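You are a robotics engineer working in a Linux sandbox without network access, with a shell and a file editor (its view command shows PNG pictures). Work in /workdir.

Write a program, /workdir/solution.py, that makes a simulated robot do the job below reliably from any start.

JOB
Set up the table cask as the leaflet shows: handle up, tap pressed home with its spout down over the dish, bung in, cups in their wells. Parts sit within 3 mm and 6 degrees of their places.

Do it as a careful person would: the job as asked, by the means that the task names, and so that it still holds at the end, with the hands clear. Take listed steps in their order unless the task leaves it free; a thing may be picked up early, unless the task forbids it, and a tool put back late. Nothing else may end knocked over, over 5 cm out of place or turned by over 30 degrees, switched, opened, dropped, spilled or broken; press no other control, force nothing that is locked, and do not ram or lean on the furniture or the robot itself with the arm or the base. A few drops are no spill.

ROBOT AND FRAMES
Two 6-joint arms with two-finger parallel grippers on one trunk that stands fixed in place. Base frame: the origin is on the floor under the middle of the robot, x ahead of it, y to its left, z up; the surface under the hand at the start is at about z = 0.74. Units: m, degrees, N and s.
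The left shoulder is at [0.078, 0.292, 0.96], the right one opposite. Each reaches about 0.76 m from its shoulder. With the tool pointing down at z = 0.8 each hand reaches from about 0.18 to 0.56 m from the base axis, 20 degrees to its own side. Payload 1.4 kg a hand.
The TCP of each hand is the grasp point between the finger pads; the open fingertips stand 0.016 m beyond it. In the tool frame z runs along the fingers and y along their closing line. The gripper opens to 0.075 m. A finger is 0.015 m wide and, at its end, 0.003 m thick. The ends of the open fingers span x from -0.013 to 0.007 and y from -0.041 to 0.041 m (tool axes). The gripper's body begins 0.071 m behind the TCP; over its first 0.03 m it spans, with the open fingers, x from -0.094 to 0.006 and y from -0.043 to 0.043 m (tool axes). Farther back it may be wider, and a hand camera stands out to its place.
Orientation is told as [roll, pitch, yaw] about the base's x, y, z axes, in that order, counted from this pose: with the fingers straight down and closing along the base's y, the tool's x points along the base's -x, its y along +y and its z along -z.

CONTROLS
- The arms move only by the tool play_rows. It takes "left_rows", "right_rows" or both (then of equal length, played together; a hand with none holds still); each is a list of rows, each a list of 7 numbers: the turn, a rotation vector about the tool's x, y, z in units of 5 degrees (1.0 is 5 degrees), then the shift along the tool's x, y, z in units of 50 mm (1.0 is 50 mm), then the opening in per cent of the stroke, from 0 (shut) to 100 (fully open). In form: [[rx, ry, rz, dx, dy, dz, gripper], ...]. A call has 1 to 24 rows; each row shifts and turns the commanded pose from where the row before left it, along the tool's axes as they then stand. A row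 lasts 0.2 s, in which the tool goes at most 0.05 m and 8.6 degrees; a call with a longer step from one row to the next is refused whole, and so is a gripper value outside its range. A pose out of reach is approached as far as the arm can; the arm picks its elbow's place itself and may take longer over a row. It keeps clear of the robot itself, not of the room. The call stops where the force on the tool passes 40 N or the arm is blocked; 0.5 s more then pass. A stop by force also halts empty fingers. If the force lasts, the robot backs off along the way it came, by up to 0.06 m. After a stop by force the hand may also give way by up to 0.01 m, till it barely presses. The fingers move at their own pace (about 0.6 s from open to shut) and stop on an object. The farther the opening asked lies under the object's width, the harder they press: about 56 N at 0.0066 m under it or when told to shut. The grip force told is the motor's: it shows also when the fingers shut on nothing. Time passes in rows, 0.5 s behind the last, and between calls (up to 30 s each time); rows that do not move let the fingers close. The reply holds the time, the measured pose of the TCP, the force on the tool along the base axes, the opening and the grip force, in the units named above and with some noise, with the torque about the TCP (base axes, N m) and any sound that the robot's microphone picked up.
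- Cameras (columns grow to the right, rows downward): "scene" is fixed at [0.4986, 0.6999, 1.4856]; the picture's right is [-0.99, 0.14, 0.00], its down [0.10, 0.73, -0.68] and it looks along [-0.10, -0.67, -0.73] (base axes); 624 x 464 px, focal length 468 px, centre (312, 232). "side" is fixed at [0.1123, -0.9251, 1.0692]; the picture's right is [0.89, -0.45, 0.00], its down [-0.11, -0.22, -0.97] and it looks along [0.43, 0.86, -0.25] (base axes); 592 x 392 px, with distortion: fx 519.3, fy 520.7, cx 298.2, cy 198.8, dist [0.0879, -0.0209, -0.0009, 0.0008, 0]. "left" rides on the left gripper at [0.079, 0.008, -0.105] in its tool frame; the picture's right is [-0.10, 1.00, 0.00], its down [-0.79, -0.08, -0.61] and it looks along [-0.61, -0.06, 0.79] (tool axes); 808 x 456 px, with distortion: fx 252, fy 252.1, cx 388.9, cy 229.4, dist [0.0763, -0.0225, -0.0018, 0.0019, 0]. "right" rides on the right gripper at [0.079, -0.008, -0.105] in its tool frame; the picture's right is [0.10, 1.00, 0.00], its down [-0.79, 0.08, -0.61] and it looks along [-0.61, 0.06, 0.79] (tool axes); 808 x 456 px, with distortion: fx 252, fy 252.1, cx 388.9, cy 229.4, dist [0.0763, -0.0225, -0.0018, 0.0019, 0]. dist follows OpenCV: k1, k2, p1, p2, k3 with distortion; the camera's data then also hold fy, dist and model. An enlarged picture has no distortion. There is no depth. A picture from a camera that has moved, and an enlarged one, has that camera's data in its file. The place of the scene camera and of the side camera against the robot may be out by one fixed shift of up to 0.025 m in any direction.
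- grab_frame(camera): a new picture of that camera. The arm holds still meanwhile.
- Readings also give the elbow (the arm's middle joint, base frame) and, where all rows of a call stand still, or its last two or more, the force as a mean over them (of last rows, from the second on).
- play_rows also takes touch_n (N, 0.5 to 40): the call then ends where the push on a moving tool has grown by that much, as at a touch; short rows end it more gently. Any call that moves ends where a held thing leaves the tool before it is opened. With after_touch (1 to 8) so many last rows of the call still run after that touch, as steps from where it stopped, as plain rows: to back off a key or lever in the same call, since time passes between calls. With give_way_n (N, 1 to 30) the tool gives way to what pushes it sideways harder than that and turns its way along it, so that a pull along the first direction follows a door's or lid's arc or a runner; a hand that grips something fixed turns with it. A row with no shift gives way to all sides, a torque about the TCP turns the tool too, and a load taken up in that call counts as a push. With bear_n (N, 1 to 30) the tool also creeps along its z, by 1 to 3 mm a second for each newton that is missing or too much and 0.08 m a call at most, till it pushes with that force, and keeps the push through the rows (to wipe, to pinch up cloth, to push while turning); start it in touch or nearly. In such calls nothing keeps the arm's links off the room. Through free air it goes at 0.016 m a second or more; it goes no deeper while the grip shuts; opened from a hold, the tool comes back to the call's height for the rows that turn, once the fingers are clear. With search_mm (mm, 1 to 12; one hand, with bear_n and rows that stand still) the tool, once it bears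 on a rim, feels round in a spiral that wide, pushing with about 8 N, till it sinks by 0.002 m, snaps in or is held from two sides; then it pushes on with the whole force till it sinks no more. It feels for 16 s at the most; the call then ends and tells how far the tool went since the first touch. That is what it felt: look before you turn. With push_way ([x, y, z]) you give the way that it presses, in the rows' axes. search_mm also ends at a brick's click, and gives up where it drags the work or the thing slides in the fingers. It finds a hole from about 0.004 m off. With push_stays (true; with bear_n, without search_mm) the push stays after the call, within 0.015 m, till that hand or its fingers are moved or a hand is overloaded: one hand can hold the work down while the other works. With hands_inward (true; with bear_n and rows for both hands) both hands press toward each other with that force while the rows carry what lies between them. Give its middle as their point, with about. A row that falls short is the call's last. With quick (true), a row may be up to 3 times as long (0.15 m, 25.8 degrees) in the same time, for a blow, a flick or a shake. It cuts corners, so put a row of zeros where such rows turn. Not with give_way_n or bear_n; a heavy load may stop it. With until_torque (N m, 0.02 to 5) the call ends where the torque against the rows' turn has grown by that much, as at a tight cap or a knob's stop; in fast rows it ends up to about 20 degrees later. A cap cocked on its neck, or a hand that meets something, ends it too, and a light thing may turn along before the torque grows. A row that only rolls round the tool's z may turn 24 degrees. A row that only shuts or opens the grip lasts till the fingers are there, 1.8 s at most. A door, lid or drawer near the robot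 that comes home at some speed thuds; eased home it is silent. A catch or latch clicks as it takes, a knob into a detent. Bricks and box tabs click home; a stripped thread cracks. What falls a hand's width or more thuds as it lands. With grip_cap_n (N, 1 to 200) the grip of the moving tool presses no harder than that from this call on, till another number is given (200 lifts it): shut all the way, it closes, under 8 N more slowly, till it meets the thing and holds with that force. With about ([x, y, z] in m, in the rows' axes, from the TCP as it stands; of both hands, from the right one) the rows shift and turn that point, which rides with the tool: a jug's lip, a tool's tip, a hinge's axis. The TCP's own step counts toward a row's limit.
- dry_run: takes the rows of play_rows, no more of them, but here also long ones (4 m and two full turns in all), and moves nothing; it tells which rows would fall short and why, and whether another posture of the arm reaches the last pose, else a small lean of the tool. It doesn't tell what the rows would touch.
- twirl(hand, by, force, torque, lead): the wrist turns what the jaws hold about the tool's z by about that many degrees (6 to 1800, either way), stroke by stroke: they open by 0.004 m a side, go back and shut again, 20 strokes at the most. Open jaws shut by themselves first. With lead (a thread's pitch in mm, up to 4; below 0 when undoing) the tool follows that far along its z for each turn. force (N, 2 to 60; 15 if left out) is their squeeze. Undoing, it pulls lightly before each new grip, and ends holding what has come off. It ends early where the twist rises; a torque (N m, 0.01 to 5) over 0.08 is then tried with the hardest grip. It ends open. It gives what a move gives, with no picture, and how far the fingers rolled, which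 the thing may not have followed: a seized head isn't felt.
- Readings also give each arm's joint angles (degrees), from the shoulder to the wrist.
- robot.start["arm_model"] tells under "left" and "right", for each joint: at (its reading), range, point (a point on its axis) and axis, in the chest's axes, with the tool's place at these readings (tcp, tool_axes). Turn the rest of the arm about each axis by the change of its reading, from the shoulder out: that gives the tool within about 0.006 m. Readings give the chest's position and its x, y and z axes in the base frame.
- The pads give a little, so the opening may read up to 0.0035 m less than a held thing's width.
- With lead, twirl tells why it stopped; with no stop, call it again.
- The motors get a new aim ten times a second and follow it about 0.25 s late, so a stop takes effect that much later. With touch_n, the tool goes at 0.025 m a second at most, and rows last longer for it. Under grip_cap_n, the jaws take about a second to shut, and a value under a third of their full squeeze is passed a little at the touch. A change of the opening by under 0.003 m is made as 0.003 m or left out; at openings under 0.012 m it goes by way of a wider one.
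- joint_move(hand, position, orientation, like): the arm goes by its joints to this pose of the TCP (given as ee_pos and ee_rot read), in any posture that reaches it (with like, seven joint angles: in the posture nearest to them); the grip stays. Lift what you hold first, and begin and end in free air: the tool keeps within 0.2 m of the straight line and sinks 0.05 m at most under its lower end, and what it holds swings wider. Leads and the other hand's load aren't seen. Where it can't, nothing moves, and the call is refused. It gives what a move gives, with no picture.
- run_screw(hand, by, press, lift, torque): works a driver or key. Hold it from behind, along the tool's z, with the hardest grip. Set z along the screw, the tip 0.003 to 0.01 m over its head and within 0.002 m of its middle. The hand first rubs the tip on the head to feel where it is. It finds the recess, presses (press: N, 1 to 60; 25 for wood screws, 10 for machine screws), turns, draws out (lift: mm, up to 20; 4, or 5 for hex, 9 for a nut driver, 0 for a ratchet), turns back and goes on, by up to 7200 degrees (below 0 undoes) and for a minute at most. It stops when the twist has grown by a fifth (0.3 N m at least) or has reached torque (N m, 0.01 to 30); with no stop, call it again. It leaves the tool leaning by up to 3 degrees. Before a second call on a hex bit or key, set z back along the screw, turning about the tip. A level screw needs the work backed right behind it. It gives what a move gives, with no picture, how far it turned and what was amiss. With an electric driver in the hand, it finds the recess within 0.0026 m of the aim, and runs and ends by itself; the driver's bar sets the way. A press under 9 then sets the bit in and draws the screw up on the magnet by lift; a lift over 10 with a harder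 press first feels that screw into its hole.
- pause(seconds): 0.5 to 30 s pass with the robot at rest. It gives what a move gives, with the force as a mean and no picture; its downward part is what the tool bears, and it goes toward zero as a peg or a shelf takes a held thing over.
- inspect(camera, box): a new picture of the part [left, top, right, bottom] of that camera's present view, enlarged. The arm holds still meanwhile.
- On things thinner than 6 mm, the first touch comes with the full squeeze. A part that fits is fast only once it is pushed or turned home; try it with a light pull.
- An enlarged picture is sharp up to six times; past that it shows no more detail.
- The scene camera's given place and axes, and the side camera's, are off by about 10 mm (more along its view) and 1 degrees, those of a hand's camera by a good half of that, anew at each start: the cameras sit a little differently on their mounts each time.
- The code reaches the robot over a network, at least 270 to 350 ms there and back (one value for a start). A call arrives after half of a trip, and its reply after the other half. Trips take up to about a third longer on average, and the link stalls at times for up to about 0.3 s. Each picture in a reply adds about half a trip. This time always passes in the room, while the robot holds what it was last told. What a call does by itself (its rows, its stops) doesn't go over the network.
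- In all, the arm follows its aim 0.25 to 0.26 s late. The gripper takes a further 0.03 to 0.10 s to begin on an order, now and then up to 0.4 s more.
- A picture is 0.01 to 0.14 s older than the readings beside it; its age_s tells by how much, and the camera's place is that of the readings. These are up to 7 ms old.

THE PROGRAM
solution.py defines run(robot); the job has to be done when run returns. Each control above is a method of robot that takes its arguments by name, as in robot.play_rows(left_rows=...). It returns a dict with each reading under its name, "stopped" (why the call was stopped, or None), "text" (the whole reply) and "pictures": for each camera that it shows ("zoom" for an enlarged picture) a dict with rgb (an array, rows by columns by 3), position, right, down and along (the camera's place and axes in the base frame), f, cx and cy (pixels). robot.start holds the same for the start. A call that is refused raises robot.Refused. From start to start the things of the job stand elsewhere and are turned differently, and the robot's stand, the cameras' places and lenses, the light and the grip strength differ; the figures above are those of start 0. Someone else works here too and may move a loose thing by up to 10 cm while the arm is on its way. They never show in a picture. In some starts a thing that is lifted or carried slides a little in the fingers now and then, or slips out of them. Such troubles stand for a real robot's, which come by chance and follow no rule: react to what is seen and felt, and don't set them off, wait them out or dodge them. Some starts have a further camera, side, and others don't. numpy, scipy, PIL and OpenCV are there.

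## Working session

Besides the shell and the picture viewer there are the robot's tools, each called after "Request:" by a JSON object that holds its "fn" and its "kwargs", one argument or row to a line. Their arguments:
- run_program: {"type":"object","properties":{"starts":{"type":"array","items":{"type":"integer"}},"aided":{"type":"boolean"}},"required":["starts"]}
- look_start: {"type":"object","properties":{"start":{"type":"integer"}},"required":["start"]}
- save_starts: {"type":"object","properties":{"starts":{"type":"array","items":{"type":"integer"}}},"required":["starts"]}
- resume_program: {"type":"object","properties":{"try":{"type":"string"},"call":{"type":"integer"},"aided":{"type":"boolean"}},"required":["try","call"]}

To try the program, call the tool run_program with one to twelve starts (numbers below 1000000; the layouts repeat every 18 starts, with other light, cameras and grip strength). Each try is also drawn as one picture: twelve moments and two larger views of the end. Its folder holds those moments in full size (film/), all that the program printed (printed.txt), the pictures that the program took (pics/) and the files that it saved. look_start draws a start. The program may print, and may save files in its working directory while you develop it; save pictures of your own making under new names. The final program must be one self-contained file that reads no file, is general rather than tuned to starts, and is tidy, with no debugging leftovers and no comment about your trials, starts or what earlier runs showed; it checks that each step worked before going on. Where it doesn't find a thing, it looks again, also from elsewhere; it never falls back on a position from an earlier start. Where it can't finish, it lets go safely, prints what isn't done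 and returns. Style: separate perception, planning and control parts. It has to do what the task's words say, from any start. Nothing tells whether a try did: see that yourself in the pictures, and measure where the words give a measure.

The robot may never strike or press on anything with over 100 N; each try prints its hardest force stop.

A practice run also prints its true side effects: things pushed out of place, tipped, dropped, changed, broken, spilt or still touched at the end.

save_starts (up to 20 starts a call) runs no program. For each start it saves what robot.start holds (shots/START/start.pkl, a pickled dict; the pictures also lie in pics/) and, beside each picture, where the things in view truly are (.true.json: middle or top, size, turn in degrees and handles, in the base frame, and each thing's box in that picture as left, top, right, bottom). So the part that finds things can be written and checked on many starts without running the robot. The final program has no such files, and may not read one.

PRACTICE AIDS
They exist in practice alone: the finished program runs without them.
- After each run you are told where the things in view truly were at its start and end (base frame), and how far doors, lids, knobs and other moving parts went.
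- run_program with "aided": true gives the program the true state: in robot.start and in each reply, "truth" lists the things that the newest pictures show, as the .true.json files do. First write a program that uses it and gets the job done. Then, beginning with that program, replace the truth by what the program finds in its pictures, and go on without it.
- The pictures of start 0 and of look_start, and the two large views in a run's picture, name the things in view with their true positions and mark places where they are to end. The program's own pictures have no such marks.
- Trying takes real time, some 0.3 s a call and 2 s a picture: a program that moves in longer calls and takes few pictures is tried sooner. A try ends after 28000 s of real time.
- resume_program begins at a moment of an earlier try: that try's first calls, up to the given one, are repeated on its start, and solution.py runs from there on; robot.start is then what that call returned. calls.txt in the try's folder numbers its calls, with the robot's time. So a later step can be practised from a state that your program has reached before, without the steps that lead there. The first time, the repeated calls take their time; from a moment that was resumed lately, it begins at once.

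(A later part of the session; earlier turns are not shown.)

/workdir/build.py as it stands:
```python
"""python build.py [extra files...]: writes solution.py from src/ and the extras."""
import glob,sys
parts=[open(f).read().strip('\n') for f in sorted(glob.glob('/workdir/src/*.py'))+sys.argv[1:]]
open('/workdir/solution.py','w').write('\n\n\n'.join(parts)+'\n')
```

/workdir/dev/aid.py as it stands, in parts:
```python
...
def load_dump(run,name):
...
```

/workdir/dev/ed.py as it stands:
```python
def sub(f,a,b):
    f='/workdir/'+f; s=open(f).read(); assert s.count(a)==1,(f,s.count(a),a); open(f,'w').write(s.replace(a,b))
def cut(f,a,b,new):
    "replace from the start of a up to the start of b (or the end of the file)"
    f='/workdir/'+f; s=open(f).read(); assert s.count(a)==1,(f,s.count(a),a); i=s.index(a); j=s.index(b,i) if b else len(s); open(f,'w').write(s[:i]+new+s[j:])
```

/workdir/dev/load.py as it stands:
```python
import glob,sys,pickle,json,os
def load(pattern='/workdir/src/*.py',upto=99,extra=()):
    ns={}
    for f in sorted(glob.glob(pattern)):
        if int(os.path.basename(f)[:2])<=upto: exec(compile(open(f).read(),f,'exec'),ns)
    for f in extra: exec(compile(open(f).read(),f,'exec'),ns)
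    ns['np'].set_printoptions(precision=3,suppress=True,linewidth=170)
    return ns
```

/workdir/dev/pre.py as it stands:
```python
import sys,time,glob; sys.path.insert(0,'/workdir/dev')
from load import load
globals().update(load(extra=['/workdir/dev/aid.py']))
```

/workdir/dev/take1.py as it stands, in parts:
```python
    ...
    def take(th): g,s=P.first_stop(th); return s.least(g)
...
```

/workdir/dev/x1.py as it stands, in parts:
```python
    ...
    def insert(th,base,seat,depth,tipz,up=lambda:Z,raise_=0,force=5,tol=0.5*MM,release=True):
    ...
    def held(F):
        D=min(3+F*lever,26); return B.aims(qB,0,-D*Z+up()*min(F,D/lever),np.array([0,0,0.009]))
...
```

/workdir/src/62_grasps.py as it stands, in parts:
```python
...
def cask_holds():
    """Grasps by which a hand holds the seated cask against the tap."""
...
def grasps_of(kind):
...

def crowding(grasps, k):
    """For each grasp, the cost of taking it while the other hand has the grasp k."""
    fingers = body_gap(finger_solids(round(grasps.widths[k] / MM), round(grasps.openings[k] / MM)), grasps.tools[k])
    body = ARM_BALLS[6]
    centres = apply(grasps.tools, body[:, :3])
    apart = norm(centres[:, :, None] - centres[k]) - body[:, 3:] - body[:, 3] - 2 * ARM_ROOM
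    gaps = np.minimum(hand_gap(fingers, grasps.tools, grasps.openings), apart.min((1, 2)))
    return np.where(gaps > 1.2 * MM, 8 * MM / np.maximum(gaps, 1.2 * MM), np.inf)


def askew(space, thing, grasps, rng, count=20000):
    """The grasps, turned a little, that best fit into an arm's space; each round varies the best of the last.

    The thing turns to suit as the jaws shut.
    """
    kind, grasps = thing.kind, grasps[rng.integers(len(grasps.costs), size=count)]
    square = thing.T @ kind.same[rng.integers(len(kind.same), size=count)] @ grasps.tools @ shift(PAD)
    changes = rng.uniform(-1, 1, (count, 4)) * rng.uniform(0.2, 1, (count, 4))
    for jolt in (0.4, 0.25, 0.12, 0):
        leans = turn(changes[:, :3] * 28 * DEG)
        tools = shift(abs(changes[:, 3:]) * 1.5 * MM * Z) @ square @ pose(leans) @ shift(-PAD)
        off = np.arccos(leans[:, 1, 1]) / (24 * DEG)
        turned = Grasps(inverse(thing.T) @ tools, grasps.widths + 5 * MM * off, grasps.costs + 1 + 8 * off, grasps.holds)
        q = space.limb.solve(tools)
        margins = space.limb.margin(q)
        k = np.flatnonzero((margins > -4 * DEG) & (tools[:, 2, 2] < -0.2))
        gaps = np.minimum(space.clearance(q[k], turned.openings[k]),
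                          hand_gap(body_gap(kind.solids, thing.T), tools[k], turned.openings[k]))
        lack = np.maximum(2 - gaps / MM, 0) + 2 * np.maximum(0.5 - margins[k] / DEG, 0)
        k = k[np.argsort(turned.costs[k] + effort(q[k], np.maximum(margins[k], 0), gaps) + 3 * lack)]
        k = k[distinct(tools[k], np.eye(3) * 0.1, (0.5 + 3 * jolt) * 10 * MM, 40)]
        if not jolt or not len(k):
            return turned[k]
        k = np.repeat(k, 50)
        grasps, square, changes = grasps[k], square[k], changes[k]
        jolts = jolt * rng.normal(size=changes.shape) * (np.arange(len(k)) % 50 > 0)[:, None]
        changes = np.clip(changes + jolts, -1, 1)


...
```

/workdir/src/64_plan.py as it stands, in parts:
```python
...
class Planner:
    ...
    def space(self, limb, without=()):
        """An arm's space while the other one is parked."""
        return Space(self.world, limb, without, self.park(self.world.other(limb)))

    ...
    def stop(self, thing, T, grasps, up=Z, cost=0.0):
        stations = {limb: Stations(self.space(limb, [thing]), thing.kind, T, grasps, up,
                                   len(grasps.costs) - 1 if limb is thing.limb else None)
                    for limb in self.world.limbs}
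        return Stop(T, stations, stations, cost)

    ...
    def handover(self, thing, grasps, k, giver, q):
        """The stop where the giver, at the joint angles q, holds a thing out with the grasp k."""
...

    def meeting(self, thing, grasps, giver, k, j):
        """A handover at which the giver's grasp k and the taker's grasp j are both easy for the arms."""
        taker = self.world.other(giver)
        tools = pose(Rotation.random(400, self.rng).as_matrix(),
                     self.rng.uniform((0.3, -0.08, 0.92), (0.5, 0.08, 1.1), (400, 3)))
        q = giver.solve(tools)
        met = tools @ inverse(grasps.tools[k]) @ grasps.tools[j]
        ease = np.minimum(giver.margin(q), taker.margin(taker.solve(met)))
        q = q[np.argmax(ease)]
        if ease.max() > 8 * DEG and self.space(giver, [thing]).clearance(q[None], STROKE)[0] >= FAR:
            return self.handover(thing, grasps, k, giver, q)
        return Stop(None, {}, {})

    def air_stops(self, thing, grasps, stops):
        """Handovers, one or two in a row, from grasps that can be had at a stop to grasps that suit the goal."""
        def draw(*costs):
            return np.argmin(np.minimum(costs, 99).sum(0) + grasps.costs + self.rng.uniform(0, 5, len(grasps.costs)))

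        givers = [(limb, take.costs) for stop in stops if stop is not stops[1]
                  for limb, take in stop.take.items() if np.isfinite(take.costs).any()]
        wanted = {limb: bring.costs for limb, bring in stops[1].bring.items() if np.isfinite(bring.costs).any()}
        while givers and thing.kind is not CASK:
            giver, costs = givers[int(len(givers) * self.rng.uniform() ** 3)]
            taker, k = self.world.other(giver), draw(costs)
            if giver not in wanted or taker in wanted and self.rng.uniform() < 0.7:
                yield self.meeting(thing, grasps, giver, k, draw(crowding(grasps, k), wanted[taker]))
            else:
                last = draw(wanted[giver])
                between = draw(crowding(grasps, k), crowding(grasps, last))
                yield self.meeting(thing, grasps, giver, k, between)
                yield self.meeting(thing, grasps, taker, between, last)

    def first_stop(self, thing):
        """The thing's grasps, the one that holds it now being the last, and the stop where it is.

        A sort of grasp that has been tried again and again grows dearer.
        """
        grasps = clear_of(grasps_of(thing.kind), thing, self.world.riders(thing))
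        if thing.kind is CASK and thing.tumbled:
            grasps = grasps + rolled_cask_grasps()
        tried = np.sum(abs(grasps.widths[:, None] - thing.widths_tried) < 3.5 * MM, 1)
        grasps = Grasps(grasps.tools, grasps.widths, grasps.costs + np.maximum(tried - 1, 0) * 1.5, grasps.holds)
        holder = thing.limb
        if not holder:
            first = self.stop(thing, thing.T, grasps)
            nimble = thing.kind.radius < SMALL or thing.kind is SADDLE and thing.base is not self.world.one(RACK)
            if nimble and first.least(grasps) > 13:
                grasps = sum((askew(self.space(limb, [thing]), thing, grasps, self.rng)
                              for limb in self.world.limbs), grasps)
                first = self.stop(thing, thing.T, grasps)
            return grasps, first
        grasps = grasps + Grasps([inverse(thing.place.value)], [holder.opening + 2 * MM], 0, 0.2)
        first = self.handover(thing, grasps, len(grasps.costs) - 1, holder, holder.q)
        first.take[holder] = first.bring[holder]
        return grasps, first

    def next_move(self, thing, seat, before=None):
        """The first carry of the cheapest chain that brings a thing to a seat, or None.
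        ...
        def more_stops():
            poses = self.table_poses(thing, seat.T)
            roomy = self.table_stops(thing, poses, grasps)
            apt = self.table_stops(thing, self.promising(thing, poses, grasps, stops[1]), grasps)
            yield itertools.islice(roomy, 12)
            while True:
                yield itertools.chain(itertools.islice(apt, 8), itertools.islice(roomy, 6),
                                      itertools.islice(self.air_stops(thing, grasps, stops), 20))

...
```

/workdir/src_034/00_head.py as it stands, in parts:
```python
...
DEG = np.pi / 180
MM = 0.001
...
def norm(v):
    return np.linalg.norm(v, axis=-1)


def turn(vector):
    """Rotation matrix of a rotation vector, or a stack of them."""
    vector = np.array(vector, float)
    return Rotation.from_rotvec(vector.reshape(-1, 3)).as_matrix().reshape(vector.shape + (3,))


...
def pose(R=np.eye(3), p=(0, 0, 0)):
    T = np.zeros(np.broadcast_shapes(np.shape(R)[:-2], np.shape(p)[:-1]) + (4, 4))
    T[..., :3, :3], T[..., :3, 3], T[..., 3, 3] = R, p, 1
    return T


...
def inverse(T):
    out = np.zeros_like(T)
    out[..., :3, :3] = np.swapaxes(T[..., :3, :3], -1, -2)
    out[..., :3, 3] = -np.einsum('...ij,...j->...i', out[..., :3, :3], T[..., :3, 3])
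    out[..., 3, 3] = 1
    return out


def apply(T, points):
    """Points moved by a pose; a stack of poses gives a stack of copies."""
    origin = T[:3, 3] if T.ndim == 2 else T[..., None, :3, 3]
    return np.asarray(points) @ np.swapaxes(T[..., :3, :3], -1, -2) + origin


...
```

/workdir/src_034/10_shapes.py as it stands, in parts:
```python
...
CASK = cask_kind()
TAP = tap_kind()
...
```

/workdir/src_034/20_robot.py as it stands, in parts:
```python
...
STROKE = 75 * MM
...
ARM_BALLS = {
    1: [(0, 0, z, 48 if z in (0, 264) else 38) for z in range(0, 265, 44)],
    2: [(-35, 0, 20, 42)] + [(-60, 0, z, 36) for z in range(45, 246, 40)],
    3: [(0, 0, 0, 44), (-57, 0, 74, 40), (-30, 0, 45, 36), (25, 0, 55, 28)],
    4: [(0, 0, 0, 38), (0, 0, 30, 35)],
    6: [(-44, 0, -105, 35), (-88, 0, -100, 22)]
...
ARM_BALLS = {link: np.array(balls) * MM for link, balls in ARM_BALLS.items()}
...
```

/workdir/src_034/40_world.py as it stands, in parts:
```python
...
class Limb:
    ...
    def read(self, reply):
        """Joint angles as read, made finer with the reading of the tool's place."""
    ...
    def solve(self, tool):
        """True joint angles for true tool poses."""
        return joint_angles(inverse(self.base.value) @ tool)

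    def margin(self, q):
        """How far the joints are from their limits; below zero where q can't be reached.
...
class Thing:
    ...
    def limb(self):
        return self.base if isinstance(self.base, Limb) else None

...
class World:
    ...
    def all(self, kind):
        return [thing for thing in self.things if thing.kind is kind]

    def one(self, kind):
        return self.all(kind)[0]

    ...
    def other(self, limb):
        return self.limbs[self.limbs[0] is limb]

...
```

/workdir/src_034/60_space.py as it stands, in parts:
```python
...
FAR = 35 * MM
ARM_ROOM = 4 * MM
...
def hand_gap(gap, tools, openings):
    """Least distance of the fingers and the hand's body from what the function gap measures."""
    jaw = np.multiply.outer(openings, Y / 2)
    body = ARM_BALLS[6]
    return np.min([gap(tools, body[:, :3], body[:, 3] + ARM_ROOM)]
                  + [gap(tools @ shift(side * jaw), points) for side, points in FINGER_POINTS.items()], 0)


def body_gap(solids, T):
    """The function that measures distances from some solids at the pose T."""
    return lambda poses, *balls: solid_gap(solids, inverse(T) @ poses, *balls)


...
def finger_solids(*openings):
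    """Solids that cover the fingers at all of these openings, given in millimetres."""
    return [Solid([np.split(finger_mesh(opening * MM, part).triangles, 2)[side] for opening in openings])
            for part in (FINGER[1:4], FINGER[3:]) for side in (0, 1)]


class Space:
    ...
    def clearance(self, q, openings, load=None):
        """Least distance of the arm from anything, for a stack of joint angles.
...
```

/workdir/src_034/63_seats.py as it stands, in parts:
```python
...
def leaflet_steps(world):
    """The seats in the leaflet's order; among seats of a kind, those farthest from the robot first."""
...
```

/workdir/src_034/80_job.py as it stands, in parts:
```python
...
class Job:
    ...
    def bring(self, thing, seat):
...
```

```bash
cd /workdir; sed -i 's/def crowding(grasps, k)/def jostling(grasps, k)/' src/62_grasps.py; sed -i 's/crowding(grasps/jostling(grasps/g' src/64_plan.py; cat > dev/taptest.py <<'E'
import sys,time,glob; sys.path.insert(0,'/workdir/dev')
from load import load
globals().update(load(f'/workdir/{sys.argv[1]}/*.py',extra=['/workdir/dev/aid.py']))
for a in sys.argv[2:]:
    run,dump=a.split(':')
    w,d=load_dump(run,dump)
    pl=Planner(w); seats=leaflet_steps(w); tap=w.one(TAP); seat=[s for s in seats if s.kind is TAP][0]
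    t=time.time(); m=pl.next_move(tap,seat)
    print(a[4:],m and f"{m.limb.name[0]}{''.join('A' if x.giver else 'T' for x in m.via)} {m.cost:.0f} w{m.width/MM:.0f}",f'{time.time()-t:.0f}s',flush=True)
E
export OMP_NUM_THREADS=1; L="$(cat /tmp/taps.txt) 034_start62:w0519 034_start60:w0440"; timeout 570 python dev/taptest.py src $L > /tmp/new.txt 2>&1 & timeout 570 python dev/taptest.py src_034 $L > /tmp/old.txt 2>&1; wait; paste /tmp/old.txt /tmp/new.txt
```

```text
start30:w0301 lA 31 w18 11s	start30:w0301 lA 33 w18 25s
start31:w0303 lTA 40 w4 15s	start31:w0303 lTA 38 w4 40s
start40:w0290 None 34s	start40:w0290 lAAA 43 w4 38s
start42:w0354 lTA 35 w4 10s	start42:w0354 lTA 34 w4 27s
start43:w0351 lTA 35 w4 12s	start43:w0351 lAA 34 w4 24s
start44:w0329 lTA 57 w10 22s	start44:w0329 lTA 52 w10 54s
start45:w0327 lA 27 w18 12s	start45:w0327 lA 26 w18 15s
start48:w0329 lA 32 w18 5s	start48:w0329 lA 32 w18 12s
start49:w0309 lTA 39 w4 14s	start49:w0309 rAA 42 w4 34s
start52:w0306 None 35s	start52:w0306 lTAA 55 w4 51s
start56:w0341 lTA 45 w18 14s	start56:w0341 lTA 46 w18 36s
start57:w0349 lA 35 w18 15s	start57:w0349 lAA 43 w4 29s
start58:w0300 lA 33 w4 8s	start58:w0300 lAA 44 w4 60s
start59:w0398 rA 28 w18 11s	start59:w0398 lTA 34 w4 31s
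start60:w0356 lTA 37 w4 8s	start60:w0356 lA 38 w4 27s
start61:w0362 rA 30 w18 16s	start61:w0362 rA 33 w18 23s
start62:w0374 None 36s	
start63:w0297 rA 29 w18 8s	
start64:w0426 None 34s	
start65:w0394 lAA 38 w4 15s	
start66:w0311 lTA 49 w4 10s	
start67:w0307 lTA 36 w4 19s	
start68:w0328 lA 23 w18 12s	
start69:w0324 rA 22 w4 11s	
start62:w0519 None 33s	
start60:w0440 lA 39 w48 16s	
```

```bash
cd /workdir; export OMP_NUM_THREADS=1; cat > /tmp/t4.py <<'E'
exec(open('/workdir/dev/pre.py').read())
import cProfile,pstats
w,d=load_dump('034_start58','w0300')
pl=Planner(w); seats=leaflet_steps(w); tap=w.one(TAP); seat=[s for s in seats if s.kind is TAP][0]
print(len(grasps_of(TAP).costs)); cask_holds()
old=Planner.meeting
def meeting(s,thing,grasps,giver,k,j):
    r=old(s,thing,grasps,giver,k,j)
    if r.take:
        c=list(r.take.values())[0].costs
        print(giver.name[0],k,round(grasps.widths[k]/MM),'->',j,round(grasps.widths[j]/MM),'jost',round(jostling(grasps,k)[j],1),'cost j',round(c[j],1),'n',np.isfinite(c).sum(),'min',round(c.min(),1))
    else: print(giver.name[0],k,j,'none')
    return r
Planner.meeting=meeting
cProfile.run('m=pl.next_move(tap,seat)','/tmp/prof')
pstats.Stats('/tmp/prof').sort_stats('cumtime').print_stats(18)
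E
python /tmp/t4.py > /tmp/o.txt; head -40 /tmp/o.txt; tail -26 /tmp/o.txt | cut -c1-130
```

```text
2091
l 1731 4 -> 1686 4 jost 1.5 cost j 3.0 n 7 min 2.9
l 1733 4 -> 262 18 jost 0.8 cost j 3.3 n 85 min 1.5
r 262 1296 none
l 1742 4 -> 1636 18 jost 1.1 cost j 2.6 n 61 min 2.3
l 1730 4 -> 301 18 jost 0.8 cost j 1.7 n 158 min 1.3
r 301 1622 none
l 1746 590 none
r 590 1622 none
l 1746 4 -> 1421 18 jost 0.9 cost j 1.7 n 45 min 1.7
l 1737 4 -> 1491 18 jost 1.1 cost j inf n 17 min 2.4
l 1741 1424 none
l 1742 4 -> 302 18 jost 0.7 cost j 3.3 n 118 min 1.8
r 302 1422 none
l 1733 1625 none
l 1742 1636 none
l 1730 1405 none
l 1742 1190 none
r 1190 1622 none
l 1735 1497 none
l 1748 301 none
l 1731 4 -> 1690 4 jost 1.3 cost j 2.1 n 13 min 2.0
l 1746 1627 none
l 1748 4 -> 1489 18 jost 1.1 cost j 2.4 n 41 min 2.1
l 1733 1491 none
l 1742 4 -> 1421 18 jost 1.5 cost j 2.3 n 58 min 1.7
l 1736 4 -> 1686 4 jost 1.9 cost j 2.4 n 8 min 2.1
l 1746 4 -> 1432 18 jost 0.8 cost j 2.5 n 76 min 1.7
l 1742 4 -> 1435 18 jost 1.2 cost j 1.9 n 57 min 1.8
l 1739 4 -> 1625 18 jost 0.8 cost j inf n 17 min 2.2
l 1738 1404 none
l 1737 4 -> 629 18 jost 0.5 cost j 3.0 n 92 min 1.3
r 629 1296 none
r 1435 18 -> 180 18 jost 0.9 cost j inf n 0 min inf
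l 180 18 -> 1622 18 jost 0.7 cost j 1.9 n 36 min 1.7
l 1736 1153 none
r 1153 1422 none
l 1728 4 -> 2053 51 jost 1.7 cost j inf n 36 min 2.3
l 1739 1500 none
l 1737 4 -> 1297 18 jost 1.7 cost j 3.3 n 18 min 2.2
         18620802 function calls (18617446 primitive calls) in 85.281 seconds

   Ordered by: cumulative time
   List reduced from 353 to 18 due to restriction <18>

   ncalls  tottime  percall  cumtime  percall filename:lineno(function)
        1    0.000    0.000   85.281   85.281 {built-in method builtins.exec}
        1    0.001    0.001   85.281   85.281 <string>:1(<module>)
        1    0.071    0.071   85.279   85.279 /workdir/src/64_plan.py:229(next_move)
      147    0.031    0.000   72.960    0.496 /workdir/src/64_plan.py:186(air_stops)
      207    8.463    0.041   55.412    0.268 /workdir/src/62_grasps.py:133(jostling)
   143397    0.749    0.000   54.792    0.000 /workdir/src/60_space.py:43(<lambda>)
     2805    0.163    0.000   52.956    0.019 /workdir/src/60_space.py:33(hand_gap)
   143397    9.069    0.000   52.187    0.000 /workdir/src/60_space.py:14(solid_gap)
      140    0.024    0.000   34.931    0.250 /tmp/t4.py:7(meeting)
     2180    0.119    0.000   27.768    0.013 /workdir/src/62_grasps.py:198(rate)
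      179    0.358    0.002   27.323    0.153 /workdir/src/62_grasps.py:221(__init__)
1556/1550    0.284    0.000   24.080    0.016 /workdir/src/60_space.py:84(clearance)
   718697   24.051    0.000   24.051    0.000 {method 'reduce' of 'numpy.ufunc' objects}
     9318    2.026    0.000   22.103    0.002 /workdir/src/60_space.py:72(gap)
      140    0.026    0.000   17.462    0.125 /workdir/src/64_plan.py:173(meeting)
     9319    0.120    0.000   17.229    0.002 /workdir/src/60_space.py:69(solid_gap)
       65    0.002    0.000   16.421    0.253 /workdir/src/64_plan.py:122(handover)
    59992    3.332    0.000   15.740    0.000 /workdir/src/05_mesh.py:134(distance)
```

```bash
cd /workdir; python - <<'E'
import sys; sys.path.insert(0,'dev')
from ed import sub,cut
cut('src/64_plan.py',"    def meeting(self","    def first_stop(self",'''    def meeting(self, thing, grasps, giver, k, j):
        """Joint angles at which the giver holds a thing out with the grasp k, handy for the grasp j; or None."""
        taker = self.world.other(giver)
        tools = pose(Rotation.random(600, self.rng).as_matrix(),
                     self.rng.uniform((0.3, -0.08, 0.92), (0.5, 0.08, 1.1), (600, 3)))
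        q = giver.solve(tools)
        met = tools @ inverse(grasps.tools[k]) @ grasps.tools[j]
        ease = np.minimum(giver.margin(q), taker.margin(taker.solve(met)))
        q = q[np.argmax(ease)]
        if ease.max() > 8 * DEG and self.space(giver, [thing]).clearance(q[None], STROKE)[0] >= FAR:
            return q
        return None

    def air_stops(self, thing, grasps, stops):
        """Handovers, one or two in a row, from grasps that can be had at a stop to grasps that suit the goal."""
        def draw(costs, *held):
            costs = np.minimum(costs, 99) + grasps.costs + self.rng.uniform(0, 5, len(grasps.costs))
            best = np.argsort(costs)[:60]
            return best[np.argmin(costs[best] + sum(jostling(grasps[best], grasps[k]) for k in held))]

        givers = [(limb, take.costs) for stop in stops if stop is not stops[1]
                  for limb, take in stop.take.items() if np.isfinite(take.costs).any()]
        wanted = {limb: bring.costs for limb, bring in stops[1].bring.items() if np.isfinite(bring.costs).any()}
        for _ in range(50 if givers and thing.kind is not CASK else 0):
            giver, costs = givers[int(len(givers) * self.rng.uniform() ** 3)]
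            taker, k = self.world.other(giver), draw(costs)
            if giver not in wanted or taker in wanted and self.rng.uniform() < 0.8:
                passes = [(giver, k, draw(wanted[taker], k))]
            else:
                last = draw(wanted[giver])
                between = draw(0, k, last)
                passes = [(giver, k, between), (taker, between, last)]
            places = [self.meeting(thing, grasps, *one) for one in passes]
            if all(q is not None for q in places):
                yield from (self.handover(thing, grasps, k, limb, q) for (limb, k, _), q in zip(passes, places))

''')
sub('src/64_plan.py',"itertools.islice(self.air_stops(thing, grasps, stops), 20))","itertools.islice(self.air_stops(thing, grasps, stops), 14))")
cut('src/62_grasps.py',"def jostling(","def askew(",'''def jostling(grasps, held):
    """For each of the grasps, the cost of taking it while the other hand has the one grasp held."""
    fingers = body_gap(finger_solids(round(held.widths / MM), round(held.openings / MM)), held.tools)
    centres, radii = ARM_BALLS[6][:, :3], ARM_BALLS[6][:, 3] + ARM_ROOM
    apart = norm(apply(grasps.tools, centres)[:, :, None] - apply(held.tools, centres)) - radii[:, None] - radii
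    gaps = np.minimum(hand_gap(fingers, grasps.tools, grasps.openings), apart.min((1, 2)))
    return np.where(gaps > 1.2 * MM, 8 * MM / np.maximum(gaps, 1.2 * MM), 50)


''')
E
export OMP_NUM_THREADS=1; L="$(cat /tmp/taps.txt) 034_start62:w0519 034_start60:w0440"; set -- $L; timeout 570 python dev/taptest.py src ${@:1:13} > /tmp/new1.txt 2>&1 & timeout 570 python dev/taptest.py src ${@:14} > /tmp/new2.txt 2>&1; wait; cat /tmp/new1.txt /tmp/new2.txt | paste /tmp/old.txt -
```

```text
start30:w0301 lA 31 w18 11s	start30:w0301 lA 37 w4 14s
start31:w0303 lTA 40 w4 15s	start31:w0303 lTA 37 w4 27s
start40:w0290 None 34s	start40:w0290 lTA 34 w4 15s
start42:w0354 lTA 35 w4 10s	start42:w0354 lTA 36 w4 20s
start43:w0351 lTA 35 w4 12s	start43:w0351 lTA 36 w4 20s
start44:w0329 lTA 57 w10 22s	start44:w0329 lTA 56 w10 24s
start45:w0327 lA 27 w18 12s	start45:w0327 lAA 43 w4 21s
start48:w0329 lA 32 w18 5s	start48:w0329 lA 37 w4 10s
start49:w0309 lTA 39 w4 14s	start49:w0309 lAA 41 w4 19s
start52:w0306 None 35s	start52:w0306 lAAA 53 w4 25s
start56:w0341 lTA 45 w18 14s	start56:w0341 lAAA 50 w4 22s
start57:w0349 lA 35 w18 15s	start57:w0349 lAA 47 w4 17s
start58:w0300 lA 33 w4 8s	start58:w0300 lAAA 49 w4 22s
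start59:w0398 rA 28 w18 11s	start59:w0398 rA 28 w18 21s
start60:w0356 lTA 37 w4 8s	start60:w0356 lTA 38 w4 14s
start61:w0362 rA 30 w18 16s	start61:w0362 rA 29 w18 15s
start62:w0374 None 36s	start62:w0374 lAAA 48 w4 22s
start63:w0297 rA 29 w18 8s	start63:w0297 rA 28 w18 13s
start64:w0426 None 34s	start64:w0426 lAA 37 w4 15s
start65:w0394 lAA 38 w4 15s	start65:w0394 lAA 35 w4 17s
start66:w0311 lTA 49 w4 10s	start66:w0311 lA 37 w4 10s
start67:w0307 lTA 36 w4 19s	start67:w0307 rA 27 w18 22s
start68:w0328 lA 23 w18 12s	start68:w0328 lA 24 w18 13s
start69:w0324 rA 22 w4 11s	start69:w0324 rA 21 w4 9s
start62:w0519 None 33s	start62:w0519 lAA 38 w18 14s
start60:w0440 lA 39 w48 16s	start60:w0440 lA 39 w48 17s
```

```bash
cd /workdir; python - <<'E'
import sys; sys.path.insert(0,'dev')
from ed import sub,cut
cut('src/64_plan.py',"    def meeting(self","    def air_stops(self",'''    def meeting(self, thing, grasps, giver, k, j):
        """Joint angles at which the giver holds a thing out with the grasp k, handy for the grasp j; or None."""
        taker = self.world.other(giver)
        turns = Rotation.random(400, self.rng).as_matrix()
        for _ in range(3):
            tools = pose(turns, self.rng.uniform((0.3, -0.08, 0.92), (0.5, 0.08, 1.1), (len(turns), 3)))
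            q = giver.solve(tools)
            met = tools @ inverse(grasps.tools[k]) @ grasps.tools[j]
            ease = np.minimum(giver.margin(q), taker.margin(taker.solve(met)))
            best = np.argsort(-ease)[:10]
            turns = np.repeat(turns[best], 15, 0) @ turn(self.rng.normal(0, 10 * DEG, (150, 3)))
        q = q[best[ease[best] > 8 * DEG]]
        if not len(q):
            return None
        return next(iter(q[self.space(giver, [thing]).clearance(q, STROKE) >= FAR]), None)

''')
sub('src/64_plan.py',"""            taker, k = self.world.other(giver), draw(costs)
            if giver not in wanted or taker in wanted and self.rng.uniform() < 0.8:
                passes = [(giver, k, draw(wanted[taker], k))]
            else:
                last = draw(wanted[giver])
""","""            taker = self.world.other(giver)
            if giver not in wanted or taker in wanted and self.rng.uniform() < 0.8:
                k = draw(costs, draw(wanted[taker]))
                passes = [(giver, k, draw(wanted[taker], k))]
            else:
                k, last = draw(costs), draw(wanted[giver])
""")
E
export OMP_NUM_THREADS=1; L="$(cat /tmp/taps.txt) 034_start62:w0519 034_start60:w0440"; set -- $L; timeout 570 python dev/taptest.py src ${@:1:13} > /tmp/new1.txt 2>&1 & timeout 570 python dev/taptest.py src ${@:14} > /tmp/new2.txt 2>&1; wait; cat /tmp/new1.txt /tmp/new2.txt | paste /tmp/old.txt -; grep -n "def margin" -A8 src/40_world.py; grep -n "def solve" -A12 src/40_world.py
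```

```text
start30:w0301 lA 31 w18 11s	start30:w0301 lA 30 w18 12s
start31:w0303 lTA 40 w4 15s	start31:w0303 lTA 38 w4 18s
start40:w0290 None 34s	start40:w0290 lA 26 w18 8s
start42:w0354 lTA 35 w4 10s	start42:w0354 lA 28 w18 8s
start43:w0351 lTA 35 w4 12s	start43:w0351 rA 29 w18 12s
start44:w0329 lTA 57 w10 22s	start44:w0329 lTA 48 w9 21s
start45:w0327 lA 27 w18 12s	start45:w0327 lA 26 w18 11s
start48:w0329 lA 32 w18 5s	start48:w0329 lA 30 w18 8s
start49:w0309 lTA 39 w4 14s	start49:w0309 rA 27 w18 10s
start52:w0306 None 35s	start52:w0306 lA 35 w18 9s
start56:w0341 lTA 45 w18 14s	start56:w0341 lA 27 w18 8s
start57:w0349 lA 35 w18 15s	start57:w0349 lA 29 w18 8s
start58:w0300 lA 33 w4 8s	start58:w0300 lA 25 w18 8s
start59:w0398 rA 28 w18 11s	start59:w0398 rA 28 w18 13s
start60:w0356 lTA 37 w4 8s	start60:w0356 lA 30 w18 8s
start61:w0362 rA 30 w18 16s	start61:w0362 rA 29 w18 16s
start62:w0374 None 36s	start62:w0374 lA 29 w18 9s
start63:w0297 rA 29 w18 8s	start63:w0297 lA 26 w18 10s
start64:w0426 None 34s	start64:w0426 lAA 35 w4 12s
start65:w0394 lAA 38 w4 15s	start65:w0394 lAA 35 w4 12s
start66:w0311 lTA 49 w4 10s	start66:w0311 lA 31 w18 8s
start67:w0307 lTA 36 w4 19s	start67:w0307 rA 28 w18 10s
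start68:w0328 lA 23 w18 12s	start68:w0328 lA 23 w18 10s
start69:w0324 rA 22 w4 11s	start69:w0324 rA 21 w4 8s
start62:w0519 None 33s	start62:w0519 lAA 38 w18 17s
start60:w0440 lA 39 w48 16s	start60:w0440 lA 39 w48 17s
201:    def margin(self, q):
202-        """How far the joints are from their limits; below zero where q can't be reached.
203-
204-        The last degrees of the elbow count less, since they add so little reach. The wrist has to
205-        keep off the first joint's axis.
206-        """
207-        _, off, reserve = self.stretch(q)
208-        reserve = 4.3 * (reserve - np.maximum(off, -0.3 * off))
209-        q = q - self.zero.value
197:    def solve(self, tool):
198-        """True joint angles for true tool poses."""
199-        return joint_angles(inverse(self.base.value) @ tool)
200-
201-    def margin(self, q):
202-        """How far the joints are from their limits; below zero where q can't be reached.
203-
204-        The last degrees of the elbow count less, since they add so little reach. The wrist has to
205-        keep off the first joint's axis.
206-        """
207-        _, off, reserve = self.stretch(q)
208-        reserve = 4.3 * (reserve - np.maximum(off, -0.3 * off))
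209-        q = q - self.zero.value
```

```bash
cd /workdir; python build.py dev/dbg.py
```

```text
(no output)
```

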